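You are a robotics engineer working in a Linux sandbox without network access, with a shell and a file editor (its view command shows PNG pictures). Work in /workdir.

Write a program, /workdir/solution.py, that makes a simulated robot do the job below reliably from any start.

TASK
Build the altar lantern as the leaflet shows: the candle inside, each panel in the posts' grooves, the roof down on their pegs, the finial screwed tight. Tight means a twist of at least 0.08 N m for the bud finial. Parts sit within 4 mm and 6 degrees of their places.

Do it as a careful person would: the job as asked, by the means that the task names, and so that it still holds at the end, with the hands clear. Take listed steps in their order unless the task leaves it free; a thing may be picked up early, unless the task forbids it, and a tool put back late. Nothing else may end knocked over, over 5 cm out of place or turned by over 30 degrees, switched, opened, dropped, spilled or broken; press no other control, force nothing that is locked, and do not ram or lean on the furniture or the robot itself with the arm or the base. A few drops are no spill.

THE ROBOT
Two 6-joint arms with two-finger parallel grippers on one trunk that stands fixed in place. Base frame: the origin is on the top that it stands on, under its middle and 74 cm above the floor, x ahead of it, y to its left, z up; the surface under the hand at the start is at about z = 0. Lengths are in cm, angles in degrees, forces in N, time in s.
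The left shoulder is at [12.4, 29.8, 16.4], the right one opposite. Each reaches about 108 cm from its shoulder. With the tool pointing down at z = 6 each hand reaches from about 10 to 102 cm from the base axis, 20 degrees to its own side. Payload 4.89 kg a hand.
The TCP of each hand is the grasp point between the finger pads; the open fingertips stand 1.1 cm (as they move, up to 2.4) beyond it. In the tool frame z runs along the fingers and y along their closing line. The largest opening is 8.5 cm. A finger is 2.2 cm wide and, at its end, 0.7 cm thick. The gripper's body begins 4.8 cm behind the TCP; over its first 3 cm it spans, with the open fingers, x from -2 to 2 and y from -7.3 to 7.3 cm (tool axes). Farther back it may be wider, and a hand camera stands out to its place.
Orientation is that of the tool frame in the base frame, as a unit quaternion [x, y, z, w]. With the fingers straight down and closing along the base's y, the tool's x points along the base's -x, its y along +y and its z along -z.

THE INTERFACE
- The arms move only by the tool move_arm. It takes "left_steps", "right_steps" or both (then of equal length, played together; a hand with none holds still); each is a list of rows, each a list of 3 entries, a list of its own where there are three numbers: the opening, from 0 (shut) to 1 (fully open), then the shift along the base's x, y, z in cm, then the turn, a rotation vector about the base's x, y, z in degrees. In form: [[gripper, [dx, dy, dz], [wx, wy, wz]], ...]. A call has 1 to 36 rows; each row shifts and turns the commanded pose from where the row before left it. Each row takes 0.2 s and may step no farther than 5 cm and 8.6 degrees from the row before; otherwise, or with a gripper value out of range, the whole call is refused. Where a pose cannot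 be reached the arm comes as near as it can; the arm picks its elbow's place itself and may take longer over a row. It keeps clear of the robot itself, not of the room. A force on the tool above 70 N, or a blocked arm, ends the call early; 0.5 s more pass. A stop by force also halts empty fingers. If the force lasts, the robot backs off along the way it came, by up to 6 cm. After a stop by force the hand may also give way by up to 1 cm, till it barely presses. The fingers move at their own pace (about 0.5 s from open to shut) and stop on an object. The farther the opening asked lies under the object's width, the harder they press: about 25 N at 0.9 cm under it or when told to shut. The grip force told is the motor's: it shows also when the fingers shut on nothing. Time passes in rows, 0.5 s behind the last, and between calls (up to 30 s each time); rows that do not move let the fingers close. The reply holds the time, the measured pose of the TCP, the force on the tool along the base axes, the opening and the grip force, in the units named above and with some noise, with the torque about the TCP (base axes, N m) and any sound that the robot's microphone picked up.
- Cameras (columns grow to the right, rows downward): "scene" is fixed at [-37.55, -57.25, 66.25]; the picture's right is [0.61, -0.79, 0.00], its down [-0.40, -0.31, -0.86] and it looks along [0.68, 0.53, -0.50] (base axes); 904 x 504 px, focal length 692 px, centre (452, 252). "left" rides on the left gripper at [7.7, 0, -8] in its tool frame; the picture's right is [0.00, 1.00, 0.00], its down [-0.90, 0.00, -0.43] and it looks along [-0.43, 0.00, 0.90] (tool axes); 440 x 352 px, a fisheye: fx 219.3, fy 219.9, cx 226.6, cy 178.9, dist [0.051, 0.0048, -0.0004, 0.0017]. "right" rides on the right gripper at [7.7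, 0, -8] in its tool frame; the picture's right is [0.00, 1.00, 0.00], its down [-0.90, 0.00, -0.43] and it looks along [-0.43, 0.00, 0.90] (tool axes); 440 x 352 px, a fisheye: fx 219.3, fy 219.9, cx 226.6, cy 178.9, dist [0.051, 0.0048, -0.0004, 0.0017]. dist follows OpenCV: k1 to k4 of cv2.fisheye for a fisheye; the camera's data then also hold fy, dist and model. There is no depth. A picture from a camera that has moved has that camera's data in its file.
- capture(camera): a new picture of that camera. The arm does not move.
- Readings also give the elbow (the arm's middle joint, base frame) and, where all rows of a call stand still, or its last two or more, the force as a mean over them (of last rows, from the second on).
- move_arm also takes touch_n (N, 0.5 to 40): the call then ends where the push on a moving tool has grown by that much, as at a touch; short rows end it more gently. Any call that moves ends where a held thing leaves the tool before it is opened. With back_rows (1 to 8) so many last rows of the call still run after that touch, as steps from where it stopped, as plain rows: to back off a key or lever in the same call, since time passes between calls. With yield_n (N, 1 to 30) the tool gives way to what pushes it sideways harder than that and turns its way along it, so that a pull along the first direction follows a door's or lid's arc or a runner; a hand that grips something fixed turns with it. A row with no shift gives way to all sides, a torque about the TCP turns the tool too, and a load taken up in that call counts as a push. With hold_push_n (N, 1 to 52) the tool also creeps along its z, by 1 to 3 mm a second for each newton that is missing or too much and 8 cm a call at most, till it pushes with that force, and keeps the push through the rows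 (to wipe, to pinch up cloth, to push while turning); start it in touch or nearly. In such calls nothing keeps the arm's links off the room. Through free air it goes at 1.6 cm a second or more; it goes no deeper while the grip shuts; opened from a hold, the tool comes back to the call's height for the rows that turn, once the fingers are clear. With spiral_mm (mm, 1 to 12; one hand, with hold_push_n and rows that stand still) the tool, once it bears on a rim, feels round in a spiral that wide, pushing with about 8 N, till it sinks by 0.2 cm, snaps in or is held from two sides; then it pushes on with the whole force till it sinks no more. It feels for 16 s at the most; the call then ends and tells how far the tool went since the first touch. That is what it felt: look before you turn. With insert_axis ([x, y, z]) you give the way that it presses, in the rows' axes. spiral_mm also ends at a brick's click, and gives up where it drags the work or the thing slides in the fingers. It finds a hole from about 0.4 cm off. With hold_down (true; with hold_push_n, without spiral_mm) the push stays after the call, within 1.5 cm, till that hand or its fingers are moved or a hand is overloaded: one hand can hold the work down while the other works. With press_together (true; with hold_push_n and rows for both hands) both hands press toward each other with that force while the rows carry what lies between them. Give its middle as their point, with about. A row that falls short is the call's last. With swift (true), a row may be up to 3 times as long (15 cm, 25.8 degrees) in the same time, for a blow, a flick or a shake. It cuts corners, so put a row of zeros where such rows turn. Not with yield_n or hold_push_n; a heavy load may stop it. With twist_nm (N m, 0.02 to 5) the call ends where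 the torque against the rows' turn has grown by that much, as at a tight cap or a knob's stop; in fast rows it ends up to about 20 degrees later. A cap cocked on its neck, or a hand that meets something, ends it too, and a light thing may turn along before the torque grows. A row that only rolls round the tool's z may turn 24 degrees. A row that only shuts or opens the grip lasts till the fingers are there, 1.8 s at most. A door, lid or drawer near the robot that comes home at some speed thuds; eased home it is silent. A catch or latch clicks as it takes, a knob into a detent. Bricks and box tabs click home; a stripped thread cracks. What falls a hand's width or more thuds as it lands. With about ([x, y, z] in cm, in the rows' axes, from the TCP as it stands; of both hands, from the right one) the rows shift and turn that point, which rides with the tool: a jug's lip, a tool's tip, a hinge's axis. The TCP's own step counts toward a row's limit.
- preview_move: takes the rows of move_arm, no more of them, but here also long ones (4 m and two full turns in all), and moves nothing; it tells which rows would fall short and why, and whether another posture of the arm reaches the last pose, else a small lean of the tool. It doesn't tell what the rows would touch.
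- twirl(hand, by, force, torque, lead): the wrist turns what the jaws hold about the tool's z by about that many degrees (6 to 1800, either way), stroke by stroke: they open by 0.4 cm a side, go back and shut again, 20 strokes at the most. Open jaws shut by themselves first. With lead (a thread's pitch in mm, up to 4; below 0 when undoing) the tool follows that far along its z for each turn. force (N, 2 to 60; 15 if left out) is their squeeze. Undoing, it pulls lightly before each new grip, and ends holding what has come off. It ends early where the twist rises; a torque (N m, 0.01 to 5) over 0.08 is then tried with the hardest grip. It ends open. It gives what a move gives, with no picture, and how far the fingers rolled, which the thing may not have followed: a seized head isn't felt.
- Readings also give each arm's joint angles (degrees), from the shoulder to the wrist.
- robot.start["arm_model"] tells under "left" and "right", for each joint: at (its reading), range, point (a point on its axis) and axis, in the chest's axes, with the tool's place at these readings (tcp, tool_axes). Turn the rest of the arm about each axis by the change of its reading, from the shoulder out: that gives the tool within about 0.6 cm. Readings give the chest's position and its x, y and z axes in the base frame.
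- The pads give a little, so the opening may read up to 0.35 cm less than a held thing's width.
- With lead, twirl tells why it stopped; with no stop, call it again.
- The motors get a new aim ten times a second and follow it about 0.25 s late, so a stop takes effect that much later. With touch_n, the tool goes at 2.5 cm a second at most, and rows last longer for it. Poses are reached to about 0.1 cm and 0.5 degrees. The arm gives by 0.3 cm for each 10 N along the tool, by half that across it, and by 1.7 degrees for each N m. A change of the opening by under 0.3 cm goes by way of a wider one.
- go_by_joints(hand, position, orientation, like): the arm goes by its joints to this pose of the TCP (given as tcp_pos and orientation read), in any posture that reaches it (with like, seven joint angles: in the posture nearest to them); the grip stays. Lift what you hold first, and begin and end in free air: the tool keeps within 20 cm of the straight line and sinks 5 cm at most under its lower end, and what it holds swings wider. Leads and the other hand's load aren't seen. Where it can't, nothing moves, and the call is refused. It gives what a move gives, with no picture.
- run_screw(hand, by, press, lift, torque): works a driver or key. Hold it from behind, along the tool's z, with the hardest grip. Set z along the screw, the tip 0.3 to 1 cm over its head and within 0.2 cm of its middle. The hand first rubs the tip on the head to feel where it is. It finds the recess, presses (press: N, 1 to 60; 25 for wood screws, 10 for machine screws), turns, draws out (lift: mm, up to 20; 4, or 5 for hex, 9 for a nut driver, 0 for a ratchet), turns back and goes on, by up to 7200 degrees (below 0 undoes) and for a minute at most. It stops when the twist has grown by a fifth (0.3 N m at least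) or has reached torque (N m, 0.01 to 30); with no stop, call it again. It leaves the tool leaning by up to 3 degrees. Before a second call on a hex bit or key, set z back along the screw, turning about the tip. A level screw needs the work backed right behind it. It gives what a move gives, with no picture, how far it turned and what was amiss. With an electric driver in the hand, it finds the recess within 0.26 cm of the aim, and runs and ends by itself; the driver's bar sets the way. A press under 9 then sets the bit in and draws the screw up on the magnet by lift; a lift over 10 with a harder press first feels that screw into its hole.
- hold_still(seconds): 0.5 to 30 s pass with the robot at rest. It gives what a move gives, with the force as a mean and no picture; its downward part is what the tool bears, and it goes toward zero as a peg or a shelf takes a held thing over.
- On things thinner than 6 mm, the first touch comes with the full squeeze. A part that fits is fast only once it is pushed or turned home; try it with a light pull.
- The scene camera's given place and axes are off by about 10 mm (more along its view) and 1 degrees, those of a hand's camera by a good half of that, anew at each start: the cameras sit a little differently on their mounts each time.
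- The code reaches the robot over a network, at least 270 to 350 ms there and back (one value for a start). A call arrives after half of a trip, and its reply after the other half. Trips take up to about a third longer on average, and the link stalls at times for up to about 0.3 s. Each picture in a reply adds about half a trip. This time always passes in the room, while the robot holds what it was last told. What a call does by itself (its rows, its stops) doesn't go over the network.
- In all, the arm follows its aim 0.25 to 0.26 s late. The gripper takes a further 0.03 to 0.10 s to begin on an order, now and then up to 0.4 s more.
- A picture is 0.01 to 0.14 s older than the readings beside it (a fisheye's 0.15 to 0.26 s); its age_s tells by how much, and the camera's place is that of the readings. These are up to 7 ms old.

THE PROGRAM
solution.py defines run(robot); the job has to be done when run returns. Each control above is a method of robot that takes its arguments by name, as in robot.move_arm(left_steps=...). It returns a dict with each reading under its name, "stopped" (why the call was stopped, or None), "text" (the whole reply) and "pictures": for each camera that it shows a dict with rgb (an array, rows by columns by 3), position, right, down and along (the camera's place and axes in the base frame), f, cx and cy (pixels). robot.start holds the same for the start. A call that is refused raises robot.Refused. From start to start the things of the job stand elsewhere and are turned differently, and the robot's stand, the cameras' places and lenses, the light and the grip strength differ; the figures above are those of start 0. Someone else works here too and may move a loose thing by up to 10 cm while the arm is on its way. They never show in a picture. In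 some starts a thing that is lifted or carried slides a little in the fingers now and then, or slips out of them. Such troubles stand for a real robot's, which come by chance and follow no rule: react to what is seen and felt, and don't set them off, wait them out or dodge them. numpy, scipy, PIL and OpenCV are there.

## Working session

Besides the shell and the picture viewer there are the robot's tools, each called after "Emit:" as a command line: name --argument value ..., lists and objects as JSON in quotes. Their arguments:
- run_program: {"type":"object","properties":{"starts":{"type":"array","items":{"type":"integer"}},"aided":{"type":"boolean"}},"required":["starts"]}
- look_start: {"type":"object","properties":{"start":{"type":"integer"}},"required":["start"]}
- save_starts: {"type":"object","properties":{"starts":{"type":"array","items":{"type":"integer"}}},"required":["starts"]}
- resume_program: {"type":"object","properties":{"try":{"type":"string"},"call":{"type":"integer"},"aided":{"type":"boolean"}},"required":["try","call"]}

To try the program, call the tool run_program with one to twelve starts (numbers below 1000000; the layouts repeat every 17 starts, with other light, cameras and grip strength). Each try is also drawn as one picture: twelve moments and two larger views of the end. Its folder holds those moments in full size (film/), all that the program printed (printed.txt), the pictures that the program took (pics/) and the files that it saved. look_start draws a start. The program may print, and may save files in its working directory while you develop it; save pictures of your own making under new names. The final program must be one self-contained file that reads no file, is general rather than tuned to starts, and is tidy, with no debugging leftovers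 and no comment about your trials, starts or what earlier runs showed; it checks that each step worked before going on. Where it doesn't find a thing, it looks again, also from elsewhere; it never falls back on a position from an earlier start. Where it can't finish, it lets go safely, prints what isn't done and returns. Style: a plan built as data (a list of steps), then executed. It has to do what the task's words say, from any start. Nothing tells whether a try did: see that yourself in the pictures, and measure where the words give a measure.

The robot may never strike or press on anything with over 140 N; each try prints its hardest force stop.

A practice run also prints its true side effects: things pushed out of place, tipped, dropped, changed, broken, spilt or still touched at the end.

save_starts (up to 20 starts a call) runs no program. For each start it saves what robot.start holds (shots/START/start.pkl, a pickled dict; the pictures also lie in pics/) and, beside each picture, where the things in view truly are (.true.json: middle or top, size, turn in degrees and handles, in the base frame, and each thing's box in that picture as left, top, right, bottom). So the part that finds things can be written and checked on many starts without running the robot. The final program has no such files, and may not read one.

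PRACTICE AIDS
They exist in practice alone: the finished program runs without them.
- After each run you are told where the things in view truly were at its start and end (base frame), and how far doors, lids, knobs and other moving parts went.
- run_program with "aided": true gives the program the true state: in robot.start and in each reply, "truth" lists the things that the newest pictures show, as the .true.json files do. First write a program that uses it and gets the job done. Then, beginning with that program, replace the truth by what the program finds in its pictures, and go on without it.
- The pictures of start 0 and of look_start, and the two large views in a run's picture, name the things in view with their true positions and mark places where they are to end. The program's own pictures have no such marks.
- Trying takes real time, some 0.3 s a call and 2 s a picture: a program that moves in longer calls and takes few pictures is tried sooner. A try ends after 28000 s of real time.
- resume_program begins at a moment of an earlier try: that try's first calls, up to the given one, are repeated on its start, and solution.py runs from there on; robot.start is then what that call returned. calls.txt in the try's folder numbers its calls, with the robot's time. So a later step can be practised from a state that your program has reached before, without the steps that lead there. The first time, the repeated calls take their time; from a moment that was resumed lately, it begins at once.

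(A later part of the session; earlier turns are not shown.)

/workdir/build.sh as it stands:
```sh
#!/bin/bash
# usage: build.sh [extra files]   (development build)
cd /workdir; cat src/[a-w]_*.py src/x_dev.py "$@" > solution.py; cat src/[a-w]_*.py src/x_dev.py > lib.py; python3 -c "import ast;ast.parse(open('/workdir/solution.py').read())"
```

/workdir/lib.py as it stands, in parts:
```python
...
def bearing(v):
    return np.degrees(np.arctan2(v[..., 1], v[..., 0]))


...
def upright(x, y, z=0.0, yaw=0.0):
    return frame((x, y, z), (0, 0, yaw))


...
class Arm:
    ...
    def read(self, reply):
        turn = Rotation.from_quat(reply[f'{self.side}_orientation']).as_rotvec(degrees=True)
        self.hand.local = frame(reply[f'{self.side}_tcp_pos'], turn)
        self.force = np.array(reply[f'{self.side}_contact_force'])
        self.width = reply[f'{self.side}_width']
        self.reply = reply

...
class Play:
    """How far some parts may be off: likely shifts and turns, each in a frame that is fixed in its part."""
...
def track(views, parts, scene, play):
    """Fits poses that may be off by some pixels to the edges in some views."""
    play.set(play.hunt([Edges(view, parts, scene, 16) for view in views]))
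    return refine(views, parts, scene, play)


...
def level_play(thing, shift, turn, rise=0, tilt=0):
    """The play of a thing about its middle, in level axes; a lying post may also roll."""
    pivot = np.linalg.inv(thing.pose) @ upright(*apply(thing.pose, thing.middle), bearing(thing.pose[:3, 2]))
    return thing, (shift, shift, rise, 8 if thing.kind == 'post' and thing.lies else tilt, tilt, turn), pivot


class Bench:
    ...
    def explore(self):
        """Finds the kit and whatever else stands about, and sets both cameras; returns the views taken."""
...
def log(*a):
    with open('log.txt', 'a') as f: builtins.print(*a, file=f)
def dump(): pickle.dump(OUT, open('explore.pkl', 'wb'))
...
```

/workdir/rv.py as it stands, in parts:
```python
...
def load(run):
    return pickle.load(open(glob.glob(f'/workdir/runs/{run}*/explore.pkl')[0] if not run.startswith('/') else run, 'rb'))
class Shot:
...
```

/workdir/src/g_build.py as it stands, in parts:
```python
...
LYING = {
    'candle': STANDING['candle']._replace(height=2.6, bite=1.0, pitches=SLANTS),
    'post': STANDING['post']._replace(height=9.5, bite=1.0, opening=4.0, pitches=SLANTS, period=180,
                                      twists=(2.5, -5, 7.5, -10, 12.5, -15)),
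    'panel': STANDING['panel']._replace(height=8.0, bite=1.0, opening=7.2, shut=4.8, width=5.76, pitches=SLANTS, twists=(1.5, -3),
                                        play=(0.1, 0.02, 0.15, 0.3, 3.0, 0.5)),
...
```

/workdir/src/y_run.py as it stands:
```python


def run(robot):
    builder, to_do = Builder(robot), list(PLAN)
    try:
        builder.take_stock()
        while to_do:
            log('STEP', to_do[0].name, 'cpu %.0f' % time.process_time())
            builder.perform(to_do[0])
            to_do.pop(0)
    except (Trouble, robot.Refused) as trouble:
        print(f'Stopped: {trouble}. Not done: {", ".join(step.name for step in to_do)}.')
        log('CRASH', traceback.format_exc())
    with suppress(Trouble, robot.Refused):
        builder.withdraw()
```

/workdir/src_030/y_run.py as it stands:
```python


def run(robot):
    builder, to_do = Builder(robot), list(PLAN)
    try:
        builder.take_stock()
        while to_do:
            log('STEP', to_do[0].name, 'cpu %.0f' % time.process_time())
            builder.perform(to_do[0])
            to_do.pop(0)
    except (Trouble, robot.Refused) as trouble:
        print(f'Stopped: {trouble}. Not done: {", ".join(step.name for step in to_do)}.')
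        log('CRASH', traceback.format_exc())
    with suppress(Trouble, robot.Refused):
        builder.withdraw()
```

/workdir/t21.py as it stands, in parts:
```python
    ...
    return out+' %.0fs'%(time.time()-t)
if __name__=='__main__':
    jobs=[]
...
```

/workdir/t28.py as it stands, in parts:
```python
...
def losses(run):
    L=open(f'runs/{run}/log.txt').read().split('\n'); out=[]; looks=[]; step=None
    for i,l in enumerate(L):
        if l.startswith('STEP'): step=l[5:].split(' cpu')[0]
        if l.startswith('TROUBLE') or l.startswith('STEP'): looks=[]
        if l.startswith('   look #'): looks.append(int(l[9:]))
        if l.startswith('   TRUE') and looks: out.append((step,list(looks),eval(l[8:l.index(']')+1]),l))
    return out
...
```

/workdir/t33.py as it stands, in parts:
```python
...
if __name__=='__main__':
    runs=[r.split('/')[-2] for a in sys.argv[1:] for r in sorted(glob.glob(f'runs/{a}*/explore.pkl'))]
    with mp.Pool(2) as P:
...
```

```bash
cd /workdir; ./build.sh src/y_run.py src/z_dev.py; cat > t34.py <<'E'
# lying posts: approach view and held view, share against roll
from rv import *
import multiprocessing as mp, sys
lib.log=lambda *a:None
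def cases(run):
    O=load(run); L=open(f'runs/{run}/log.txt').read().split('\n'); out=[]; last=None
    for k,o in enumerate(O):
        h=[i for i,(kind,l,c) in enumerate(o['parts']) if c=='hand' and kind=='post']
        if not h or o['width']<1.7: last=None; continue
        if last==h[0]: continue
        last=h[0]; kind,l,c=O[k-1]['parts'][h[0]]
        if c is None and l[2,2]<0.75:
            i=L.index(f'   look #{k}'); rest=[x for x in L[i:] if x.startswith(('HOME','TROUBLE','INJECT','PUSHED','PROBE','sight post rack'))]
            j=next(n for n,x in enumerate(rest) if x.startswith(('HOME','TROUBLE','INJECT')))
            probes=sum(x.startswith('PROBE') for x in rest[:j]); rack=any('rack' in x for x in rest[:j])
            tw=[x.split()[1] for x in rest[:j] if x.startswith('PUSHED')][-1:]
            out.append((run,k,h[0],f"{'rack' if rack else 'spot'} probes {probes} {tw} {rest[j][:9]}"))
    return out
def one(a):
    run,k,i,note=a; O=load(run); s=Shot(O[k-1]); p=s.parts[i]; first=p.local.copy(); A=[]; H=[]
    for spin in range(0,360,20):
        p.local=first@upright(0,0,0,spin); sh,am=track([s.view],[p],s.scene,Play(level_play(p,0.25,1.5))); A.append(sh)
    s=Shot(O[k]); p=s.held; first=p.local.copy(); how=LYING['post']; pivot=upright(0,0,how.height,bearing(first[1,:3])-90)
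    for spin in range(0,360,20):
        p.local=first@upright(0,0,0,spin); sh,am=track([s.view],[p],s.scene,Play((p,how.play,upright(0,0,0,-spin)@pivot))); H.append(sh)
    f=lambda X:' '.join('%2d'%min(99,100*x) for x in X)
    return f"{run} #{k} {note}\n   near {f(A)}\n   held {f(H)}"
if __name__=='__main__':
    runs=[r.split('/')[-2] for a in sys.argv[1:] for r in sorted(glob.glob(f'runs/{a}*/explore.pkl'))]
    C=sum(map(cases,runs),[]); pickle.dump(C,open('/tmp/C.pkl','wb'))
    with mp.Pool(2) as P:
        for r in P.imap(one,C): print(r,flush=True)
E
OMP_NUM_THREADS=1 timeout 570 python3 t34.py 034 035 036
```

```text
034_start808 #53 rack probes 10 ['-8'] HOME True
   near 95 90 85 93 66 69 67 68 84 83 83 62 61 73 74 82 90 86
   held 80 88 75 73 84 83 72 72 76 80 81 70 76 78 77 76 87 82
034_start808 #65 rack probes 2 ['-8'] HOME True
   near 89 87 85 86 81 68 67 66 83 85 85 58 61 73 87 72 91 86
   held 82 86 73 71 74 66 63 72 83 71 74 65 71 79 79 75 76 78
034_start808 #69 rack probes 2 ['-8'] HOME True
   near 89 89 86 88 85 85 71 67 85 86 84 84 62 72 72 71 90 87
   held 84 84 77 71 70 67 54 70 80 71 72 68 66 77 80 74 77 76
034_start808 #73 rack probes 2 ['-8'] HOME True
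   near 86 88 83 94 82 82 69 68 81 82 81 78 59 73 74 85 69 84
   held 93 93 80 80 84 84 73 76 81 86 81 74 74 83 83 80 92 82
035_start816 #64 rack probes 1 ['12.5'] HOME True
   near 86 86 82 89 86 85 65 64 93 93 93 60 72 71 87 93 82 89
   held 84 81 82 78 78 82 82 84 93 94 82 83 60 87 70 91 79 87
035_start817 #41 spot probes 1 [] HOME True
   near 67 88 88 89 89 76 81 87 95 95 95 65 70 74 70 89 88 82
   held 60 75 79 73 75 64 60 60 52 90 87 74 50 59 57 83 83 70
036_start812 #67 spot probes 1 [] HOME True
   near 84 82 77 77 78 66 58 60 88 88 86 88 61 70 82 63 70 84
   held 79 69 64 50 61 56 37 55 56 79 78 55 44 52 54 62 72 65
036_start812 #70 rack probes 1 ['2.5'] HOME True
   near 83 85 81 84 72 74 59 61 93 93 93 92 57 89 89 90 83 83
   held 66 64 71 52 67 53 47 53 75 71 55 56 47 57 58 83 65 69
036_start812 #79 spot probes 1 [] HOME True
   near 76 74 55 55 60 61 70 73 66 68 69 69 77 62 64 56 51 76
   held 49 58 56 33 47 49 64 44 46 50 42 47 49 54 61 32 42 45
036_start812 #82 rack probes 1 [] HOME True
   near 72 60 54 54 69 74 66 69 59 62 59 60 69 67 66 51 75 72
   held 41 38 40 22 33 35 37 46 30 32 29 35 41 32 39 22 34 32
036_start813 #59 spot probes 1 [] HOME True
   near 79 78 78 72 75 61 59 88 88 90 88 58 65 72 80 77 76 85
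   held 75 64 72 65 53 41 35 57 76 76 70 42 45 59 55 69 76 77
036_start813 #63 rack probes 2 ['7.5'] HOME True
   near 97 97 94 64 78 78 69 66 84 83 82 82 69 71 93 94 92 93
   held 92 81 65 80 60 60 60 57 61 76 62 65 52 63 62 84 77 86
036_start813 #82 rack probes 11 ['-15'] HOME True
   near 63 73 62 55 63 80 82 80 80 56 56 84 78 82 86 85 79 80
   held 77 76 59 58 52 52 83 82 57 58 62 49 73 81 84 85 86 63
036_start813 #95 rack probes 11 ['-15'] HOME True
   near 61 69 66 63 62 78 81 81 80 55 55 91 81 80 85 87 86 79
   held 74 74 56 58 57 61 76 77 61 55 70 55 77 81 90 89 87 72
036_start813 #108 rack probes 11 ['-15'] HOME True
   near 58 68 68 61 59 77 77 76 77 55 53 81 73 81 83 82 83 77
   held 73 74 52 60 57 62 76 76 60 56 67 55 78 83 86 91 92 72
036_start813 #121 rack probes 12 ['-15'] HOME True
   near 71 68 67 62 68 73 77 76 75 56 55 73 74 79 82 84 83 69
   held 59 63 74 43 50 48 55 66 73 43 52 53 66 67 64 65 62 57
036_start814 #63 rack probes 1 ['-15'] HOME True
   near 81 73 81 83 76 78 54 59 58 91 91 91 57 61 60 81 79 71
   held 65 67 75 86 61 56 43 56 59 74 64 54 45 58 57 56 64 70
036_start814 #71 spot probes 0 [] INJECT po
   near 98 96 92 84 71 73 58 97 97 98 72 66 55 67 81 90 94 97
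   held 84 76 85 73 65 63 66 66 77 78 59 61 62 62 77 68 79 83
036_start815 #48 spot probes 0 [] INJECT po
   near 90 89 81 87 72 68 53 58 86 87 67 59 60 54 77 76 69 85
   held 78 78 60 62 66 52 46 54 71 68 39 51 42 53 68 68 55 73
036_start816 #65 rack probes 11 ['-15'] HOME True
   near 93 91 88 88 89 89 81 67 71 79 82 81 78 66 77 71 72 93
   held 83 84 80 77 82 84 74 65 61 57 73 73 63 63 54 60 94 59
036_start816 #78 rack probes 11 ['-15'] HOME True
   near 88 85 83 86 89 84 76 73 72 81 79 79 66 69 69 92 94 72
   held 70 64 65 62 75 75 65 53 53 56 63 65 63 54 55 57 80 86
036_start817 #63 spot probes 0 [] INJECT po
   near 89 79 81 79 79 76 84 81 59 67 48 80 84 47 52 60 53 85
   held 67 65 38 69 48 56 60 46 54 35 52 74 72 49 34 35 46 64
036_start817 #73 spot probes 1 [] HOME True
   near 77 74 71 84 50 66 57 82 82 83 65 59 54 76 76 79 79 77
   held 61 64 70 58 73 54 45 42 50 63 62 58 49 40 57 67 60 64
036_start817 #76 spot probes 1 [] TROUBLE t
   near 80 77 77 84 74 70 58 59 90 90 90 90 59 56 86 88 82 78
   held 64 62 59 72 74 58 49 40 49 59 64 58 48 46 55 73 53 69
```

```bash
cd /workdir && wc -l src/*.py && cat build.sh final.sh && cat faults.py
```

```text
    12 src/a_head.py
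   359 src/b_arm.py
   139 src/c_shapes.py
   254 src/d_sight.py
   178 src/e_survey.py
   170 src/exp.py
   178 src/exp2.py
    15 src/exp3.py
   239 src/f_bench.py
   134 src/f_find.py
   447 src/g_build.py
    15 src/h_plan.py
    26 src/x_dev.py
    15 src/y_run.py
    64 src/z_dev.py
  2245 total
#!/bin/bash
# usage: build.sh [extra files]   (development build)
cd /workdir; cat src/[a-w]_*.py src/x_dev.py "$@" > solution.py; cat src/[a-w]_*.py src/x_dev.py > lib.py; python3 -c "import ast;ast.parse(open('/workdir/solution.py').read())"
#!/bin/bash
cd /workdir; cat src/[a-w]_*.py src/y_run.py | grep -vE '^\s*(log|trace|keep)\(' > solution.py
python3 -c "import ast;ast.parse(open('/workdir/solution.py').read())"; wc solution.py; grep -nE '\b(log|trace|keep|six|dump|truth|pickle)\b' solution.py
FAULTS = {812: {'post 5': [('carry', (2, -0.39))], 'post 3': [('carry', (3, -0.21))], 'post 1': [('carry', (1, -0.16))], 'panel 5': [('edge', (3, 45))], 'panel 6': [('edge', (7, 48))], 'panel 1': [('edge', (9, -42))]}, 813: {'post 6': [('carry', (3, 0.72))], 'post 4': [('carry', (3, -0.19))], 'post 2': [('carry', (3, -0.01))], 'panel 6': [('edge', (9, -42))], 'panel 4': [('edge', (3, 45))], 'panel 3': [('edge', (11, -48))]}, 814: {'post 5': [('carry', (3, 0.67))], 'post 6': [('carry', (2, 0.71))], 'post 2': [('carry', (1, 0.67))], 'panel 2': [('edge', (7, 48))], 'panel 1': [('edge', (7, 48))], 'panel 5': [('edge', (9, -42))]}, 815: {'post 6': [('carry', (1, 0.55))], 'post 3': [('carry', (1, -0.63))], 'post 2': [('carry', (1, 0.36))], 'panel 3': [('edge', (7, 48))], 'panel 5': [('edge', (7, 48))], 'panel 2': [('edge', (11, -48))]}, 816: {'post 6': [('carry', (2, -0.47))], 'post 1': [('carry', (3, 0.78))], 'post 4': [('carry', (1, -0.75))], 'panel 4': [('edge', (3, 45))], 'panel 3':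 [('edge', (9, -42))], 'panel 5': [('edge', (11, -48))]}, 817: {'post 1': [('carry', (1, 0.43))], 'post 2': [('carry', (1, 0.33))], 'post 5': [('carry', (3, -0.07))], 'panel 4': [('edge', (7, 48))], 'panel 3': [('edge', (7, 48))], 'panel 2': [('edge', (9, -42))]}}
```

```bash
cd /workdir && cat src/a_head.py src/b_arm.py src/c_shapes.py
```

```text
"""Builds the altar lantern. Lengths are in cm, angles in degrees, forces in N."""
import itertools
from collections import namedtuple
from contextlib import suppress

import cv2
import numpy as np
from scipy.ndimage import binary_dilation, binary_erosion, binary_fill_holes, binary_opening, gaussian_filter1d
from scipy.spatial import cKDTree
from scipy.spatial.distance import cdist
from scipy.spatial.transform import Rotation


# ---------------------------------------------------------------- geometry

ORIGIN, UP, OWN = np.zeros(3), np.array([0.0, 0.0, 1.0]), np.eye(4)


def wrap(angle, period=360.0):
    return (angle + period / 2) % period - period / 2


def heading(angle):
    """Level unit vectors at these angles from the x axis."""
    a = np.radians(angle)
    return np.stack([np.cos(a), np.sin(a), np.zeros_like(a)], -1)


def bearing(v):
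    return np.degrees(np.arctan2(v[..., 1], v[..., 0]))


def unit(v):
    return v / np.maximum(np.linalg.norm(v, axis=-1, keepdims=True), 1e-9)


def frame(place=(0, 0, 0), turn=(0, 0, 0)):
    """A rigid motion from a shift and a rotation vector."""
    T = np.eye(4)
    T[:3, :3] = Rotation.from_rotvec(turn, degrees=True).as_matrix()
    T[:3, 3] = place
    return T


def upright(x, y, z=0.0, yaw=0.0):
    return frame((x, y, z), (0, 0, yaw))


def apply(T, points):
    return np.asarray(points) @ T[:3, :3].T + T[:3, 3]


def turn_between(T_from, T_to):
    """The rotation vector, in base axes, that takes one frame's axes to another's."""
    return Rotation.from_matrix(T_to[:3, :3] @ T_from[:3, :3].T).as_rotvec(degrees=True)


def tool_pose(place, yaw, pitch=0.0):
    """A pose (x, y, z, yaw, roll, pitch); pitch swings the fingers away from the camera, roll tilts their closing line."""
    return np.array([*place, yaw, 0.0, pitch])


def tool_frames(poses):
    poses = np.asarray(poses, float)
    yaw, (roll, pitch) = poses[..., 3], np.radians([poses[..., 4:5], poses[..., 5:]])
    ahead, aside = heading(yaw), heading(yaw + 90)
    over = UP * np.cos(roll) - aside * np.sin(roll)
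    T = np.zeros(poses.shape[:-1] + (4, 4))
    T[..., :3, 0] = -ahead * np.cos(pitch) - over * np.sin(pitch)
    T[..., :3, 1] = aside * np.cos(roll) + UP * np.sin(roll)
    T[..., :3, 2] = ahead * np.sin(pitch) - over * np.cos(pitch)
    T[..., :3, 3] = poses[..., :3]
    T[..., 3, 3] = 1
    return T


def pose_of(T):
    yaw = wrap(bearing(T[:3, 1]) - 90)
    ahead = heading(yaw) @ T[:3, :3]
    return np.array([*T[:3, 3], yaw, *np.degrees([np.arcsin(T[2, 1]), np.arctan2(ahead[2], -ahead[0])])])


def raised(pose, dz):
    return pose + np.array([0, 0, dz, 0, 0, 0])


def chain(a, b, radius, count):
    """Spheres (x, y, z, r) that fill the capsules from points a to points b."""
    a, b = np.asarray(a, float), np.asarray(b, float)
    t = np.linspace(0, 1, count)[:, None]
    centres = a[..., None, :] * (1 - t) + b[..., None, :] * t
    return np.concatenate([centres, np.full(centres.shape[:-1] + (1,), radius)], -1)


class Obstacles:
    """Thin columns (x, y, top) that stand on the bench, and spheres (x, y, z, r)."""

    def __init__(self, columns, spheres):
        points = np.vstack([columns - drop * UP for drop in np.arange(0, 90, 1.5)])
        self.tree, self.spheres = cKDTree(points[points[:, 2] > 0]), spheres

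    def gap(self, spheres):
        centres, radii = spheres[..., :3].reshape(-1, 3), spheres[..., 3].ravel()
        to_columns = self.tree.query(centres, distance_upper_bound=12)[0] - 0.4
        to_spheres = (cdist(centres, self.spheres[:, :3]) - self.spheres[:, 3]).min(1)
        return (np.minimum(to_columns, to_spheres) - radii).min()


# ---------------------------------------------------------------- the arms

FULL_OPENING = 8.5
LOOSE_HEIGHT = 6.3  # of the tallest thing that someone may have put in the way
CAMERA = frame((7.7, 0.0, -8.0), (0, -25.5, 0)) @ upright(0, 0, 0, 90)
STILL = (np.zeros(3), np.zeros(3))
MAST = np.vstack([chain([0.5, 0, 1], [0.5, 0, 3], 5.2, 2), *[chain([-9, y, 9], [5.5, y, 9], 1.6, 11) for y in (-1.2, 1.2)],
                  chain([1, 0, 10], [-15, 0, 88], 2.3, 24), [[-10, 0, 84, 8]]])


def fingertip(opening):
    """How far the fingertips stand beyond the TCP."""
    return np.sqrt(5.715 ** 2 - (opening / 2 - 0.5) ** 2) - 3.3


def hand_spheres(opening):
    """The gripper and its camera as spheres in the tool frame; the last two are the fingertips."""
    y, z = opening / 2, fingertip(opening)
    finger = np.array([[0, y + 0.4, z - 1.0, 1.0], [0, y + 0.6, z - 2.8, 1.2], [0, y + 0.7, z - 5.5, 1.5],
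                       [0, y + 2.3, z - 5.8, 1.2], [0, y / 2 + 3.6, z - 8.0, 1.8], [0, 4.2, -8.5, 2.2]])
    body = [[0, 0, -7.0, 2.2], [0, 0, -10.5, 3.9], [0, 0, -13, 3.9], [4.8, 0, -11.5, 2.0], [8.3, 0, -9.5, 2.8]]
    return np.vstack([body, *zip(finger[::-1], finger[::-1] * [1, -1, 1, 1])])


class Trouble(Exception):
    """A step did not go as planned."""


class Slipped(Trouble):
    """The held part left the fingers."""


class Cramped(Trouble):
    """There is no room to take a part to a place."""


class Arm:
    """One arm: its shape, its readings and its moves."""

    SHOULDER_Z, OFFSET, UPPER, FORE, WRIST, HAND = 16.4, 13.4, 42.5, 39.2, 10.0, 24.2

    def __init__(self, robot, side):
        self.robot, self.side = robot, side
        self.inward = 1 if side == 'right' else -1
        self.foot = np.array([*robot.start['arm_model'][side]['point'][0][:2], 0.0])
        self.hand, self.mount = Part('hand', np.eye(4), solids=[]), Part('mount', np.eye(4), solids=[])
        self.load = np.zeros((0, 4))
        self.read(robot.start)
        self.aim = self.tool.copy()
        self.grip = min(self.width, FULL_OPENING)

    def read(self, reply):
        turn = Rotation.from_quat(reply[f'{self.side}_orientation']).as_rotvec(degrees=True)
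        self.hand.local = frame(reply[f'{self.side}_tcp_pos'], turn)
        self.force = np.array(reply[f'{self.side}_contact_force'])
        self.width = reply[f'{self.side}_width']
        self.reply = reply

    @property
    def tool(self):
        return self.hand.local

    @property
    def pose(self):
        return pose_of(self.tool)

    def swing(self, poses):
        """The bearing of the arm's plane, and the wrist's distance along it."""
        T = tool_frames(poses)
        wrist = T[..., :3, 3] - self.HAND * T[..., :3, 2] - self.foot
        out = np.sqrt(np.maximum(wrist[..., 0] ** 2 + wrist[..., 1] ** 2 - self.OFFSET ** 2, 1e-6))
        return bearing(wrist) - self.inward * np.degrees(np.arctan2(self.OFFSET, out)), out

    def in_plane(self, swing, out, z, roll=0.0):
        """The pose with the fingers down, given by the arm's plane."""
        p = self.foot + out * heading(swing) + self.inward * self.OFFSET * heading(swing + 90)
        return tool_pose(p + z * UP, swing + roll)

    def unwound(self, pose):
        """The same pose with the yaw that the wrist reaches without passing its end."""
        pose = np.array(pose, float)
        swing = self.swing(pose)[0]
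        pose[3] = swing + wrap(pose[3] - swing)
        return pose

    def shape(self, poses, opening, load):
        """Spheres of the arm's root, its middle and its hand at these poses, and how far its joints stay from their ends."""
        poses = np.atleast_2d(poses)
        T = tool_frames(poses)
        along = T[:, :3, 2]
        swing, out = self.swing(poses)
        u, v = heading(swing), self.inward * heading(swing + 90)
        normal = np.cross(v, along)
        link = -self.inward * unit(normal)
        wrist = T[:, :3, 3] - self.HAND * along
        bend = wrist - self.WRIST * link
        hub = np.broadcast_to(self.foot + self.SHOULDER_Z * UP, u.shape)
        a, b = np.sum((bend - hub) * u, 1), bend[:, 2] - self.SHOULDER_Z
        fold = np.arccos(np.clip((a * a + b * b - self.UPPER ** 2 - self.FORE ** 2) / (2 * self.UPPER * self.FORE), -1, 1))
        lean = np.arctan2(a, b) - np.arctan2(self.FORE * np.sin(fold), self.UPPER + self.FORE * np.cos(fold))
        elbow = hub + self.UPPER * (np.sin(lean)[:, None] * u + np.cos(lean)[:, None] * UP)
        roll = np.degrees(np.arccos(np.clip(-np.sum(T[:, :3, 0] * link, 1), -1, 1)))
        slack = np.min([74.5 - np.abs(np.degrees(fold) - 88), 172.5 - roll, out - 7.5, 60 * np.linalg.norm(normal, axis=1) - 23.5])
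        root = np.hstack([chain(hub - 13 * UP, hub - 7 * UP, 6.8, 2), chain(hub, hub + 15.5 * v, 6.1, 5),
                          chain(hub + 13.8 * v, elbow + 13.8 * v, 5.0, 11)])
        middle = np.hstack([chain(elbow, elbow + 14.7 * v, 5.8, 4), chain(elbow + 0.7 * v, bend - 12.7 * v, 4.0, 11),
                            chain(bend - 14.5 * v, bend, 4.0, 5), chain(bend - link, wrist, 4.0, 4),
                            chain(wrist - 2 * along, wrist + 9 * along, 4.0, 4)])
        local = np.vstack([hand_spheres(opening), load])
        hand = np.concatenate([np.einsum('nij,mj->nmi', T[:, :3, :3], local[:, :3]) + T[:, None, :3, 3],
                               np.broadcast_to(local[:, 3:], (len(T), len(local), 1))], -1)
        return root, middle, hand, slack

    def spheres(self, pose):
        return np.hstack(self.shape(pose, self.width, self.load)[:3])[0]

    def gaps(self, poses, obstacles, opening, load, floor=0.0):
        """How far the arm stays from the obstacles, from where the robot holds it off itself, the hand from both
        the obstacles and a level floor, and the joints from their ends."""
        root, middle, hand, slack = self.shape(poses, opening, load)
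        if slack < -10:
            return np.full(4, -100.0)
        ends = np.hstack([middle[:, 12:], hand])
        own = np.linalg.norm(ends[:, :, None, :3] - root[:, None, :, :3], axis=-1) - ends[:, :, None, 3] - root[:, None, :, 3]
        low = np.hstack([middle, hand if floor else hand[:, :-2 - len(load)]])
        return np.array([obstacles.gap(np.hstack([root, middle])), own.min() - 3.0,
                         min(obstacles.gap(hand), (low[..., 2] - low[..., 3]).min() - floor), slack])

    def clearance(self, poses, *scene):
        return self.gaps(poses, *scene).min()

    def leg(self, start, goal, curved=False):
        """Poses a row apart from one pose to another: straight, or round the arm's foot."""
        t = np.linspace(0, 1, 50)[:, None]
        dense = start + (goal - start) * t
        if curved:
            ends = np.array([start[:3], goal[:3]]) - self.foot
            angle, radius = bearing(ends), np.hypot(ends[:, 0], ends[:, 1])
            dense[:, :2] = (self.foot + (radius[0] + np.diff(radius) * t) * heading(angle[0] + np.diff(angle) * t[:, 0]))[:, :2]
        steps = np.diff(dense, axis=0)
        rows = 49 * max(np.linalg.norm(steps[:, :3], axis=1).max() / 4.0, np.linalg.norm(steps[:, 3:], axis=1).max() / 7.5)
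        at = np.linspace(0, 49, int(rows) + 2)
        return np.array([np.interp(at, np.arange(50), column) for column in dense.T]).T

    def route(self, start, goal, *scene):
        """The lowest clear way up, across and down between two poses, or else the clearest: (clearance, poses)."""
        start, goal = self.unwound(start), self.unwound(goal)
        ends = [self.gaps(pose, *scene) for pose in (start, goal)]
        # What is tight at either end may stay as tight on the way up and down; a joint may also on the way across.
        allowed, extra = np.maximum(1.8, 2.8 - np.array(ends)), [0, 0, 0, max(2.8 - ends[0][3], 0)]
        best, merit = (-100.0, None), -100.0
        for height in [0, *np.arange(min(start[2], goal[2]) + 4, 53, 4)] if ends[0][3] > -10 and ends[1][3] > 0.5 else []:
            a, b = raised(start, max(height - start[2], 0)), raised(goal, max(height - goal[2], 0))
            up, down = self.leg(start, a), self.leg(b, goal)
            shafts = np.min([self.gaps(poses, *scene) + more for poses, more in zip((up, down), allowed)], 0)
            for curved in (False, True) if shafts.min() > 0 else ():
                across = self.leg(a, b, curved)
                gaps = np.min([self.gaps(across, *scene, LOOSE_HEIGHT) + extra, shafts], 0).clip(max=2.5)
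                if gaps.sum() + 10 * min(gaps.min(), 0.6) > merit + 0.1:
                    merit = gaps.sum() + 10 * min(gaps.min(), 0.6)
                    best = gaps.min(), np.vstack([poses[1:] for poses in (up, across, down) if np.ptp(poses, axis=0).any()] or [goal])
                if gaps.min() == 2.5:
                    return best
        return best

    def refuses(self, *ways):
        """Whether the robot itself would stop short somewhere along these ways."""
        poses = [way[int(index)] for way in ways for index in np.linspace(0, len(way) - 1, min(len(way), 16))]
        frames = [self.aim, *tool_frames(poses)]
        steps = [[self.grip / FULL_OPENING, (U[:3, 3] - T[:3, 3]).tolist(), turn_between(T, U).tolist()]
                 for T, U in zip(frames, frames[1:])]
        preview = self.robot.preview_move(**{f'{self.side}_steps': steps})
        log('   preview', preview['text'][:200])
        return 'fall short' in preview['text']

    def send(self, rows, **options):
        """Plays rows of (shift, turn) with the present grip; tells whether a touch ended them."""
        steps = [[self.grip / FULL_OPENING, shift.tolist(), turn.tolist()] for shift, turn in rows]
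        try:
            self.read(self.robot.move_arm(**{f'{self.side}_steps': steps}, **options))
        except self.robot.Refused as refusal:
            raise Trouble(f'a move was refused: {refusal}') from refusal
        for shift, turn in rows:
            self.aim[:3, :3] = frame(turn=turn)[:3, :3] @ self.aim[:3, :3]
            self.aim[:3, 3] += shift
        trace(self, rows, options)
        stopped = self.reply['stopped'] or ''
        if 'touch_n' in options and 'as was asked' in stopped or 'hold_push_n' in options:
            self.aim[2, 3] = self.tool[2, 3]
        elif stopped or 'out of reach' in self.reply['text']:
            self.aim = self.tool.copy()
            if 'left the tool' in stopped:
                raise Slipped('it slipped out of the fingers')
            raise Trouble(f'the {self.side} arm was stopped: {stopped or "out of reach"}')
        return bool(stopped)

    def follow(self, poses):
        """Moves through free air along some poses, and comes to rest."""
        frames = [self.aim, *tool_frames(poses)]
        rows = []
        for T, U in zip(frames, frames[1:]):
            shift, turn = U[:3, 3] - T[:3, 3], turn_between(T, U)
            count = int(max(np.linalg.norm(shift) / 4.9, np.linalg.norm(turn) / 8.4)) + 1
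            rows += [(shift / count, turn / count)] * count
        rows += [STILL] * 2
        for first in range(0, len(rows), 36):
            self.send(rows[first:first + 36])
        miss, twist = self.tool[:3, 3] - self.aim[:3, 3], turn_between(self.aim, self.tool)
        self.aim[:3, 3] += np.where(np.abs(miss) > 0.2, 1.0, 0.3) * miss
        self.aim[:3, :3] = frame(turn=np.where(np.abs(twist) > 0.5, 1.0, 0.3) * twist)[:3, :3] @ self.aim[:3, :3]

    def unfold(self):
        """Brings an arm that is bent over backward across its shoulder, and round to the front with its elbow up."""
        shoulder = self.reply[f'{self.side}_joint angles'][0]
        if abs(wrap(self.inward * shoulder - self.swing(self.pose)[0])) > 20:
            poses = [self.in_plane(self.inward * angle, 27, 52) for angle in np.linspace(shoulder, -25, 24)]
            T = tool_frames(poses[0])
            self.read(self.robot.go_by_joints(hand=self.side, position=T[:3, 3].tolist(), like=[shoulder, -20, 0, 85, 65, 90, 0],
                                              orientation=Rotation.from_matrix(T[:3, :3]).as_quat().tolist()))
            log('UNFOLD', self.reply['text'])
            self.aim = self.tool.copy()
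            self.follow(poses)

    def glide(self, goal, point=ORIGIN):
        """Sinks to a nearby pose in short stages, each of which mends what the last one missed at a point of the tool;
        tells whether a touch stopped it."""
        wanted = tool_frames(goal)
        for stages in (4, 3, 2, 1, 1, 1, 1):
            shift, turn = apply(wanted, point) - apply(self.tool, point), turn_between(self.tool, wanted)
            turn *= np.abs(turn) > [0.55, 0.55, 0.3]
            if np.hypot(*shift[:2]) < 0.05 and not turn.any() and abs(shift[2]) < 0.12:
                break
            shift -= np.cross(np.radians(turn), self.tool[:3, :3] @ point)
            shift *= np.where(np.abs(shift) > 0.15, 1.0, 0.8) / [1, 1, stages]
            count = int(max(np.linalg.norm(shift) / 0.4, np.linalg.norm(turn) / 3)) + 1
            if self.send([(shift / count, turn / count)] * count + [STILL], touch_n=6):
                return True
        return False

    def lower(self, distance, step, touch):
        """Goes down by a distance or until a touch of this force; tells whether it touched."""
        count = min(int(abs(distance) / step) + 1, 36)
        return self.send([(-UP * distance / count, STILL[1])] * count, touch_n=touch)

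    def rise(self, distance, step=0.6):
        count = min(int(abs(distance) / step) + 1, 35)
        self.send([(UP * distance / count, STILL[1])] * count + [STILL])

    def push(self, force, rows, twist=0.0, point=ORIGIN):
        """Presses down for some rows, first twisting about the upright line through a point of the tool."""
        turn = twist / 2 * UP
        shift = np.cross(self.tool[:3, :3] @ point, np.radians(turn))
        self.send([(shift, turn)] * 2 + [STILL] * (rows - 2), hold_push_n=force, insert_axis=[0, 0, -1])

    def twirl(self, angle, torque, pitch):
        """Turns what stands between the jaws down its thread; tells why it stopped early, if it did."""
        self.read(self.robot.twirl(hand=self.side, by=angle, force=15, torque=torque, lead=10 * pitch))
        self.aim, self.grip = self.tool.copy(), self.width
        return self.reply['stopped'] or ''

    def set_grip(self, opening):
        self.grip = opening
        self.send([STILL] * 2)


# ---------------------------------------------------------------- the kit's shapes

def polygon(corners):
    return heading(np.arange(corners) * 360.0 / corners)[:, :2]


def segment(first, last, inner):
    """An outline of an arc of the unit circle, closed through a point on the x axis."""
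    return np.vstack([heading(np.linspace(first, last, 7))[:, :2], [inner, 0]])


def rectangle(length, width):
    return np.array([[1, -1], [1, 1], [-1, 1], [-1, -1]]) * [length / 2, width / 2]


class Solid:
    """A convex body: an outline scaled at each of its levels (z, scale), with points along its edges."""

    def __init__(self, paint, outline, levels, at=np.eye(4), weight=1.0, fewest=4):
        self.paint, self.weight = paint, weight
        rings = apply(at, [np.c_[outline * scale, np.full(len(outline), z)] for z, scale in levels])
        after = np.roll(rings, -1, axis=1)
        sides = unit(np.cross(after[:-1] - rings[:-1], rings[1:] - rings[:-1]))
        normals = np.vstack([-at[:3, 2], sides.reshape(-1, 3), at[:3, 2]])
        anchors = np.vstack([rings[0, 0], rings[:-1].reshape(-1, 3), rings[-1, 0]])
        self.planes = np.c_[normals, -np.sum(normals * anchors, 1)]
        self.corners = rings.reshape(-1, 3)
        self.centre = self.corners.mean(0)
        self.radius = np.linalg.norm(self.corners - self.centre, axis=1).max()
        faces = np.concatenate([np.broadcast_to(normals[0], sides[:1].shape), sides,
                                np.broadcast_to(normals[-1], sides[:1].shape)])
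        level = np.concatenate([rings, after, faces[:-1], faces[1:]], -1)
        rising = np.concatenate([rings[:-1], rings[1:], sides, np.roll(sides, 1, axis=1)], -1)
        marks = []
        for a, b, first, second in np.vstack([level.reshape(-1, 12), rising.reshape(-1, 12)]).reshape(-1, 4, 3):
            length = np.linalg.norm(b - a)
            if length > 0.08:
                count = max(int(length / 0.3), fewest if len(outline) == 4 and length > 0.4 else 1)
                marks += [[a + (b - a) * (k + 0.5) / count, (b - a) / length, first, second] for k in range(count)]
        self.marks = np.array(marks)


ROUND, HEXAGON = polygon(24), polygon(6)
BASE_TOP, POST_CIRCLE = 3.2, 6.6
TENON, POST_TOP, POST_LENGTH = 2.0, 12.0, 13.0
PANEL_HEIGHT, PANEL_THICKNESS = 10.0, 0.52
KNOB_TOP, STUD_TOP = 5.2, 6.3
SLOTS = {'post': [(x, y, 0.5) for x in (-2.3, 2.3) for y in (-4.5, 0, 4.5)],
         'panel': [(0, y, 0.4) for y in (-7.5, -4.5, -1.5, 1.5, 4.5, 7.5)]}

SHAPES = {
    'base': [Solid('walnut', HEXAGON, [(1.0, 8.55), (3.0, 8.65), (BASE_TOP, 8.45)]),
             Solid('brass', ROUND, [(3.5, 2.5), (3.8, 2.5)], weight=0),
             Solid('walnut', ROUND, [(BASE_TOP, 2.05), (3.81, 2.05)], weight=0),
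             *[Solid('hollow', rectangle(0.78, 1.18), [(3.1, 1), (BASE_TOP + 0.005, 1)],
                     upright(*POST_CIRCLE * heading(a)[:2], 0, a), weight=3) for a in range(0, 360, 60)]],
    'candle': [Solid('wax', ROUND, [(0.1, 1.88), (4.2, 1.92)]),
               Solid('gilt', polygon(8), [(4.2, 0.3), (5.0, 0.45), (6.2, 0.05)], weight=0)],
    'post': [*[Solid('ebony', segment(*arc), [(TENON, 1), (POST_TOP, 1)])
               for arc in ((0, 103, 0.34), (-103, 0, 0.34), (135, 225, -0.32))],
             *[Solid('hollow', outline, [(TENON + 0.1, 1), (POST_TOP - 0.1, 1)], weight=0)
               for outline in (0.99 * segment(103, 105, 0.3), 0.99 * segment(-105, -103, 0.3), 0.7 * polygon(12))],
             Solid('ebony', rectangle(0.8, 1.2), [(0, 0.8), (0.15, 1), (TENON, 1)]),
             Solid('ebony', polygon(8), [(POST_TOP - 0.2, 0.36), (12.55, 0.36), (POST_LENGTH, 0.14)])],
    'panel': [Solid('gilt', rectangle(5.76, PANEL_THICKNESS), [(0, 1), (PANEL_HEIGHT, 1)], fewest=10)],
    'roof': [Solid('red', HEXAGON, [(1.05, 9.5), (1.45, 9.55), (3.6, 1.6)]),
             Solid('walnut', ROUND, [(3.55, 1.72), (KNOB_TOP, 1.62)]),
             Solid('brass', polygon(8), [(KNOB_TOP, 0.25), (STUD_TOP, 0.25)], weight=0)],
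    'finial': [Solid('brass', ROUND, [(0.1, 1.33), (1.0, 1.35), (1.4, 1.2)]),
               Solid('brass', ROUND, [(1.4, 1.2), (2.1, 1.31), (3.0, 0.93), (4.1, 0.05)])],
    'post rack': [Solid('pine', rectangle(8.8, 14.0), [(0, 1), (2.4, 1)])],
    'panel rack': [Solid('pine', rectangle(7.6, 18.6), [(0, 1), (2.2, 1)]),
                   *[Solid('hollow', rectangle(5.9, 0.6), [(2.1, 1), (2.205, 1)], upright(x, y), weight=0) for x, y, _ in SLOTS['panel']]],
}


def finger_solids(opening):
    """The fingers and their links as the hand's camera sees them, in the tool frame."""
    y, z = opening / 2, fingertip(opening)
    boxes = [(2.3, y, y + 1.3, z - 4.0, z + 0.1), (3.0, y + 0.1, y + 2.2, z - 6.0, z - 2.2),
             (4.0, y + 0.1, y + 3.8, z - 7.0, z - 4.2), (4.0, 0.9, 7.3, -9.0, z - 6.0)]
    return [Solid('robot', rectangle(length, far - near), [(low, 1), (high, 1)], upright(0, sign * (near + far) / 2))
            for length, near, far, low, high in boxes for sign in (-1, 1)]


class Part:
    """A rigid thing, placed in the frame of what carries it."""

    def __init__(self, kind, local, carrier=None, solids=None):
        self.kind, self.local, self.carrier = kind, local, carrier
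        self.solids = SHAPES[kind] if solids is None else solids

    @property
    def pose(self):
        return self.local if self.carrier is None else self.carrier.pose @ self.local

    @property
    def root(self):
        return self if self.carrier is None else self.carrier.root

    @property
    def corners(self):
        return np.vstack([solid.corners for solid in self.solids if solid.weight])

    @property
    def middle(self):
        return (self.corners[:, 2].min() + self.corners[:, 2].max()) / 2 * UP

    @property
    def astray(self):
        """Whether it leans, or belongs in a slot and stands in none."""
        return self.pose[2, 2] < 0.985 or (self.carrier is None and self.kind in SLOTS)

    @property
    def lies(self):
        return self.pose[2, 2] < 0.75

    def rides_on(self, other):
        return self is other or (self.carrier is not None and self.carrier.rides_on(other))

    def hand_over(self, carrier):
        self.local = self.pose if carrier is None else np.linalg.inv(carrier.pose) @ self.pose
        self.carrier = carrier


def outline(parts, cell=1.0):
    """A point for each cell of space that the edges of some parts pass through."""
    points = np.vstack([np.zeros((0, 3))] + [apply(part.pose, solid.marks[:, 0]) for part in parts for solid in part.solids])
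    points = points[np.argsort(-points[:, 2])]
    return points[np.unique(np.floor(points / cell), axis=0, return_index=True)[1]]


def columns_of(parts):
    """Columns (x, y, top) under the edges of some parts."""
    points = outline(parts)
    points = points[np.argsort(-points[:, 2])]
    return points[np.unique(np.floor(points[:, :2]), axis=0, return_index=True)[1]]
```

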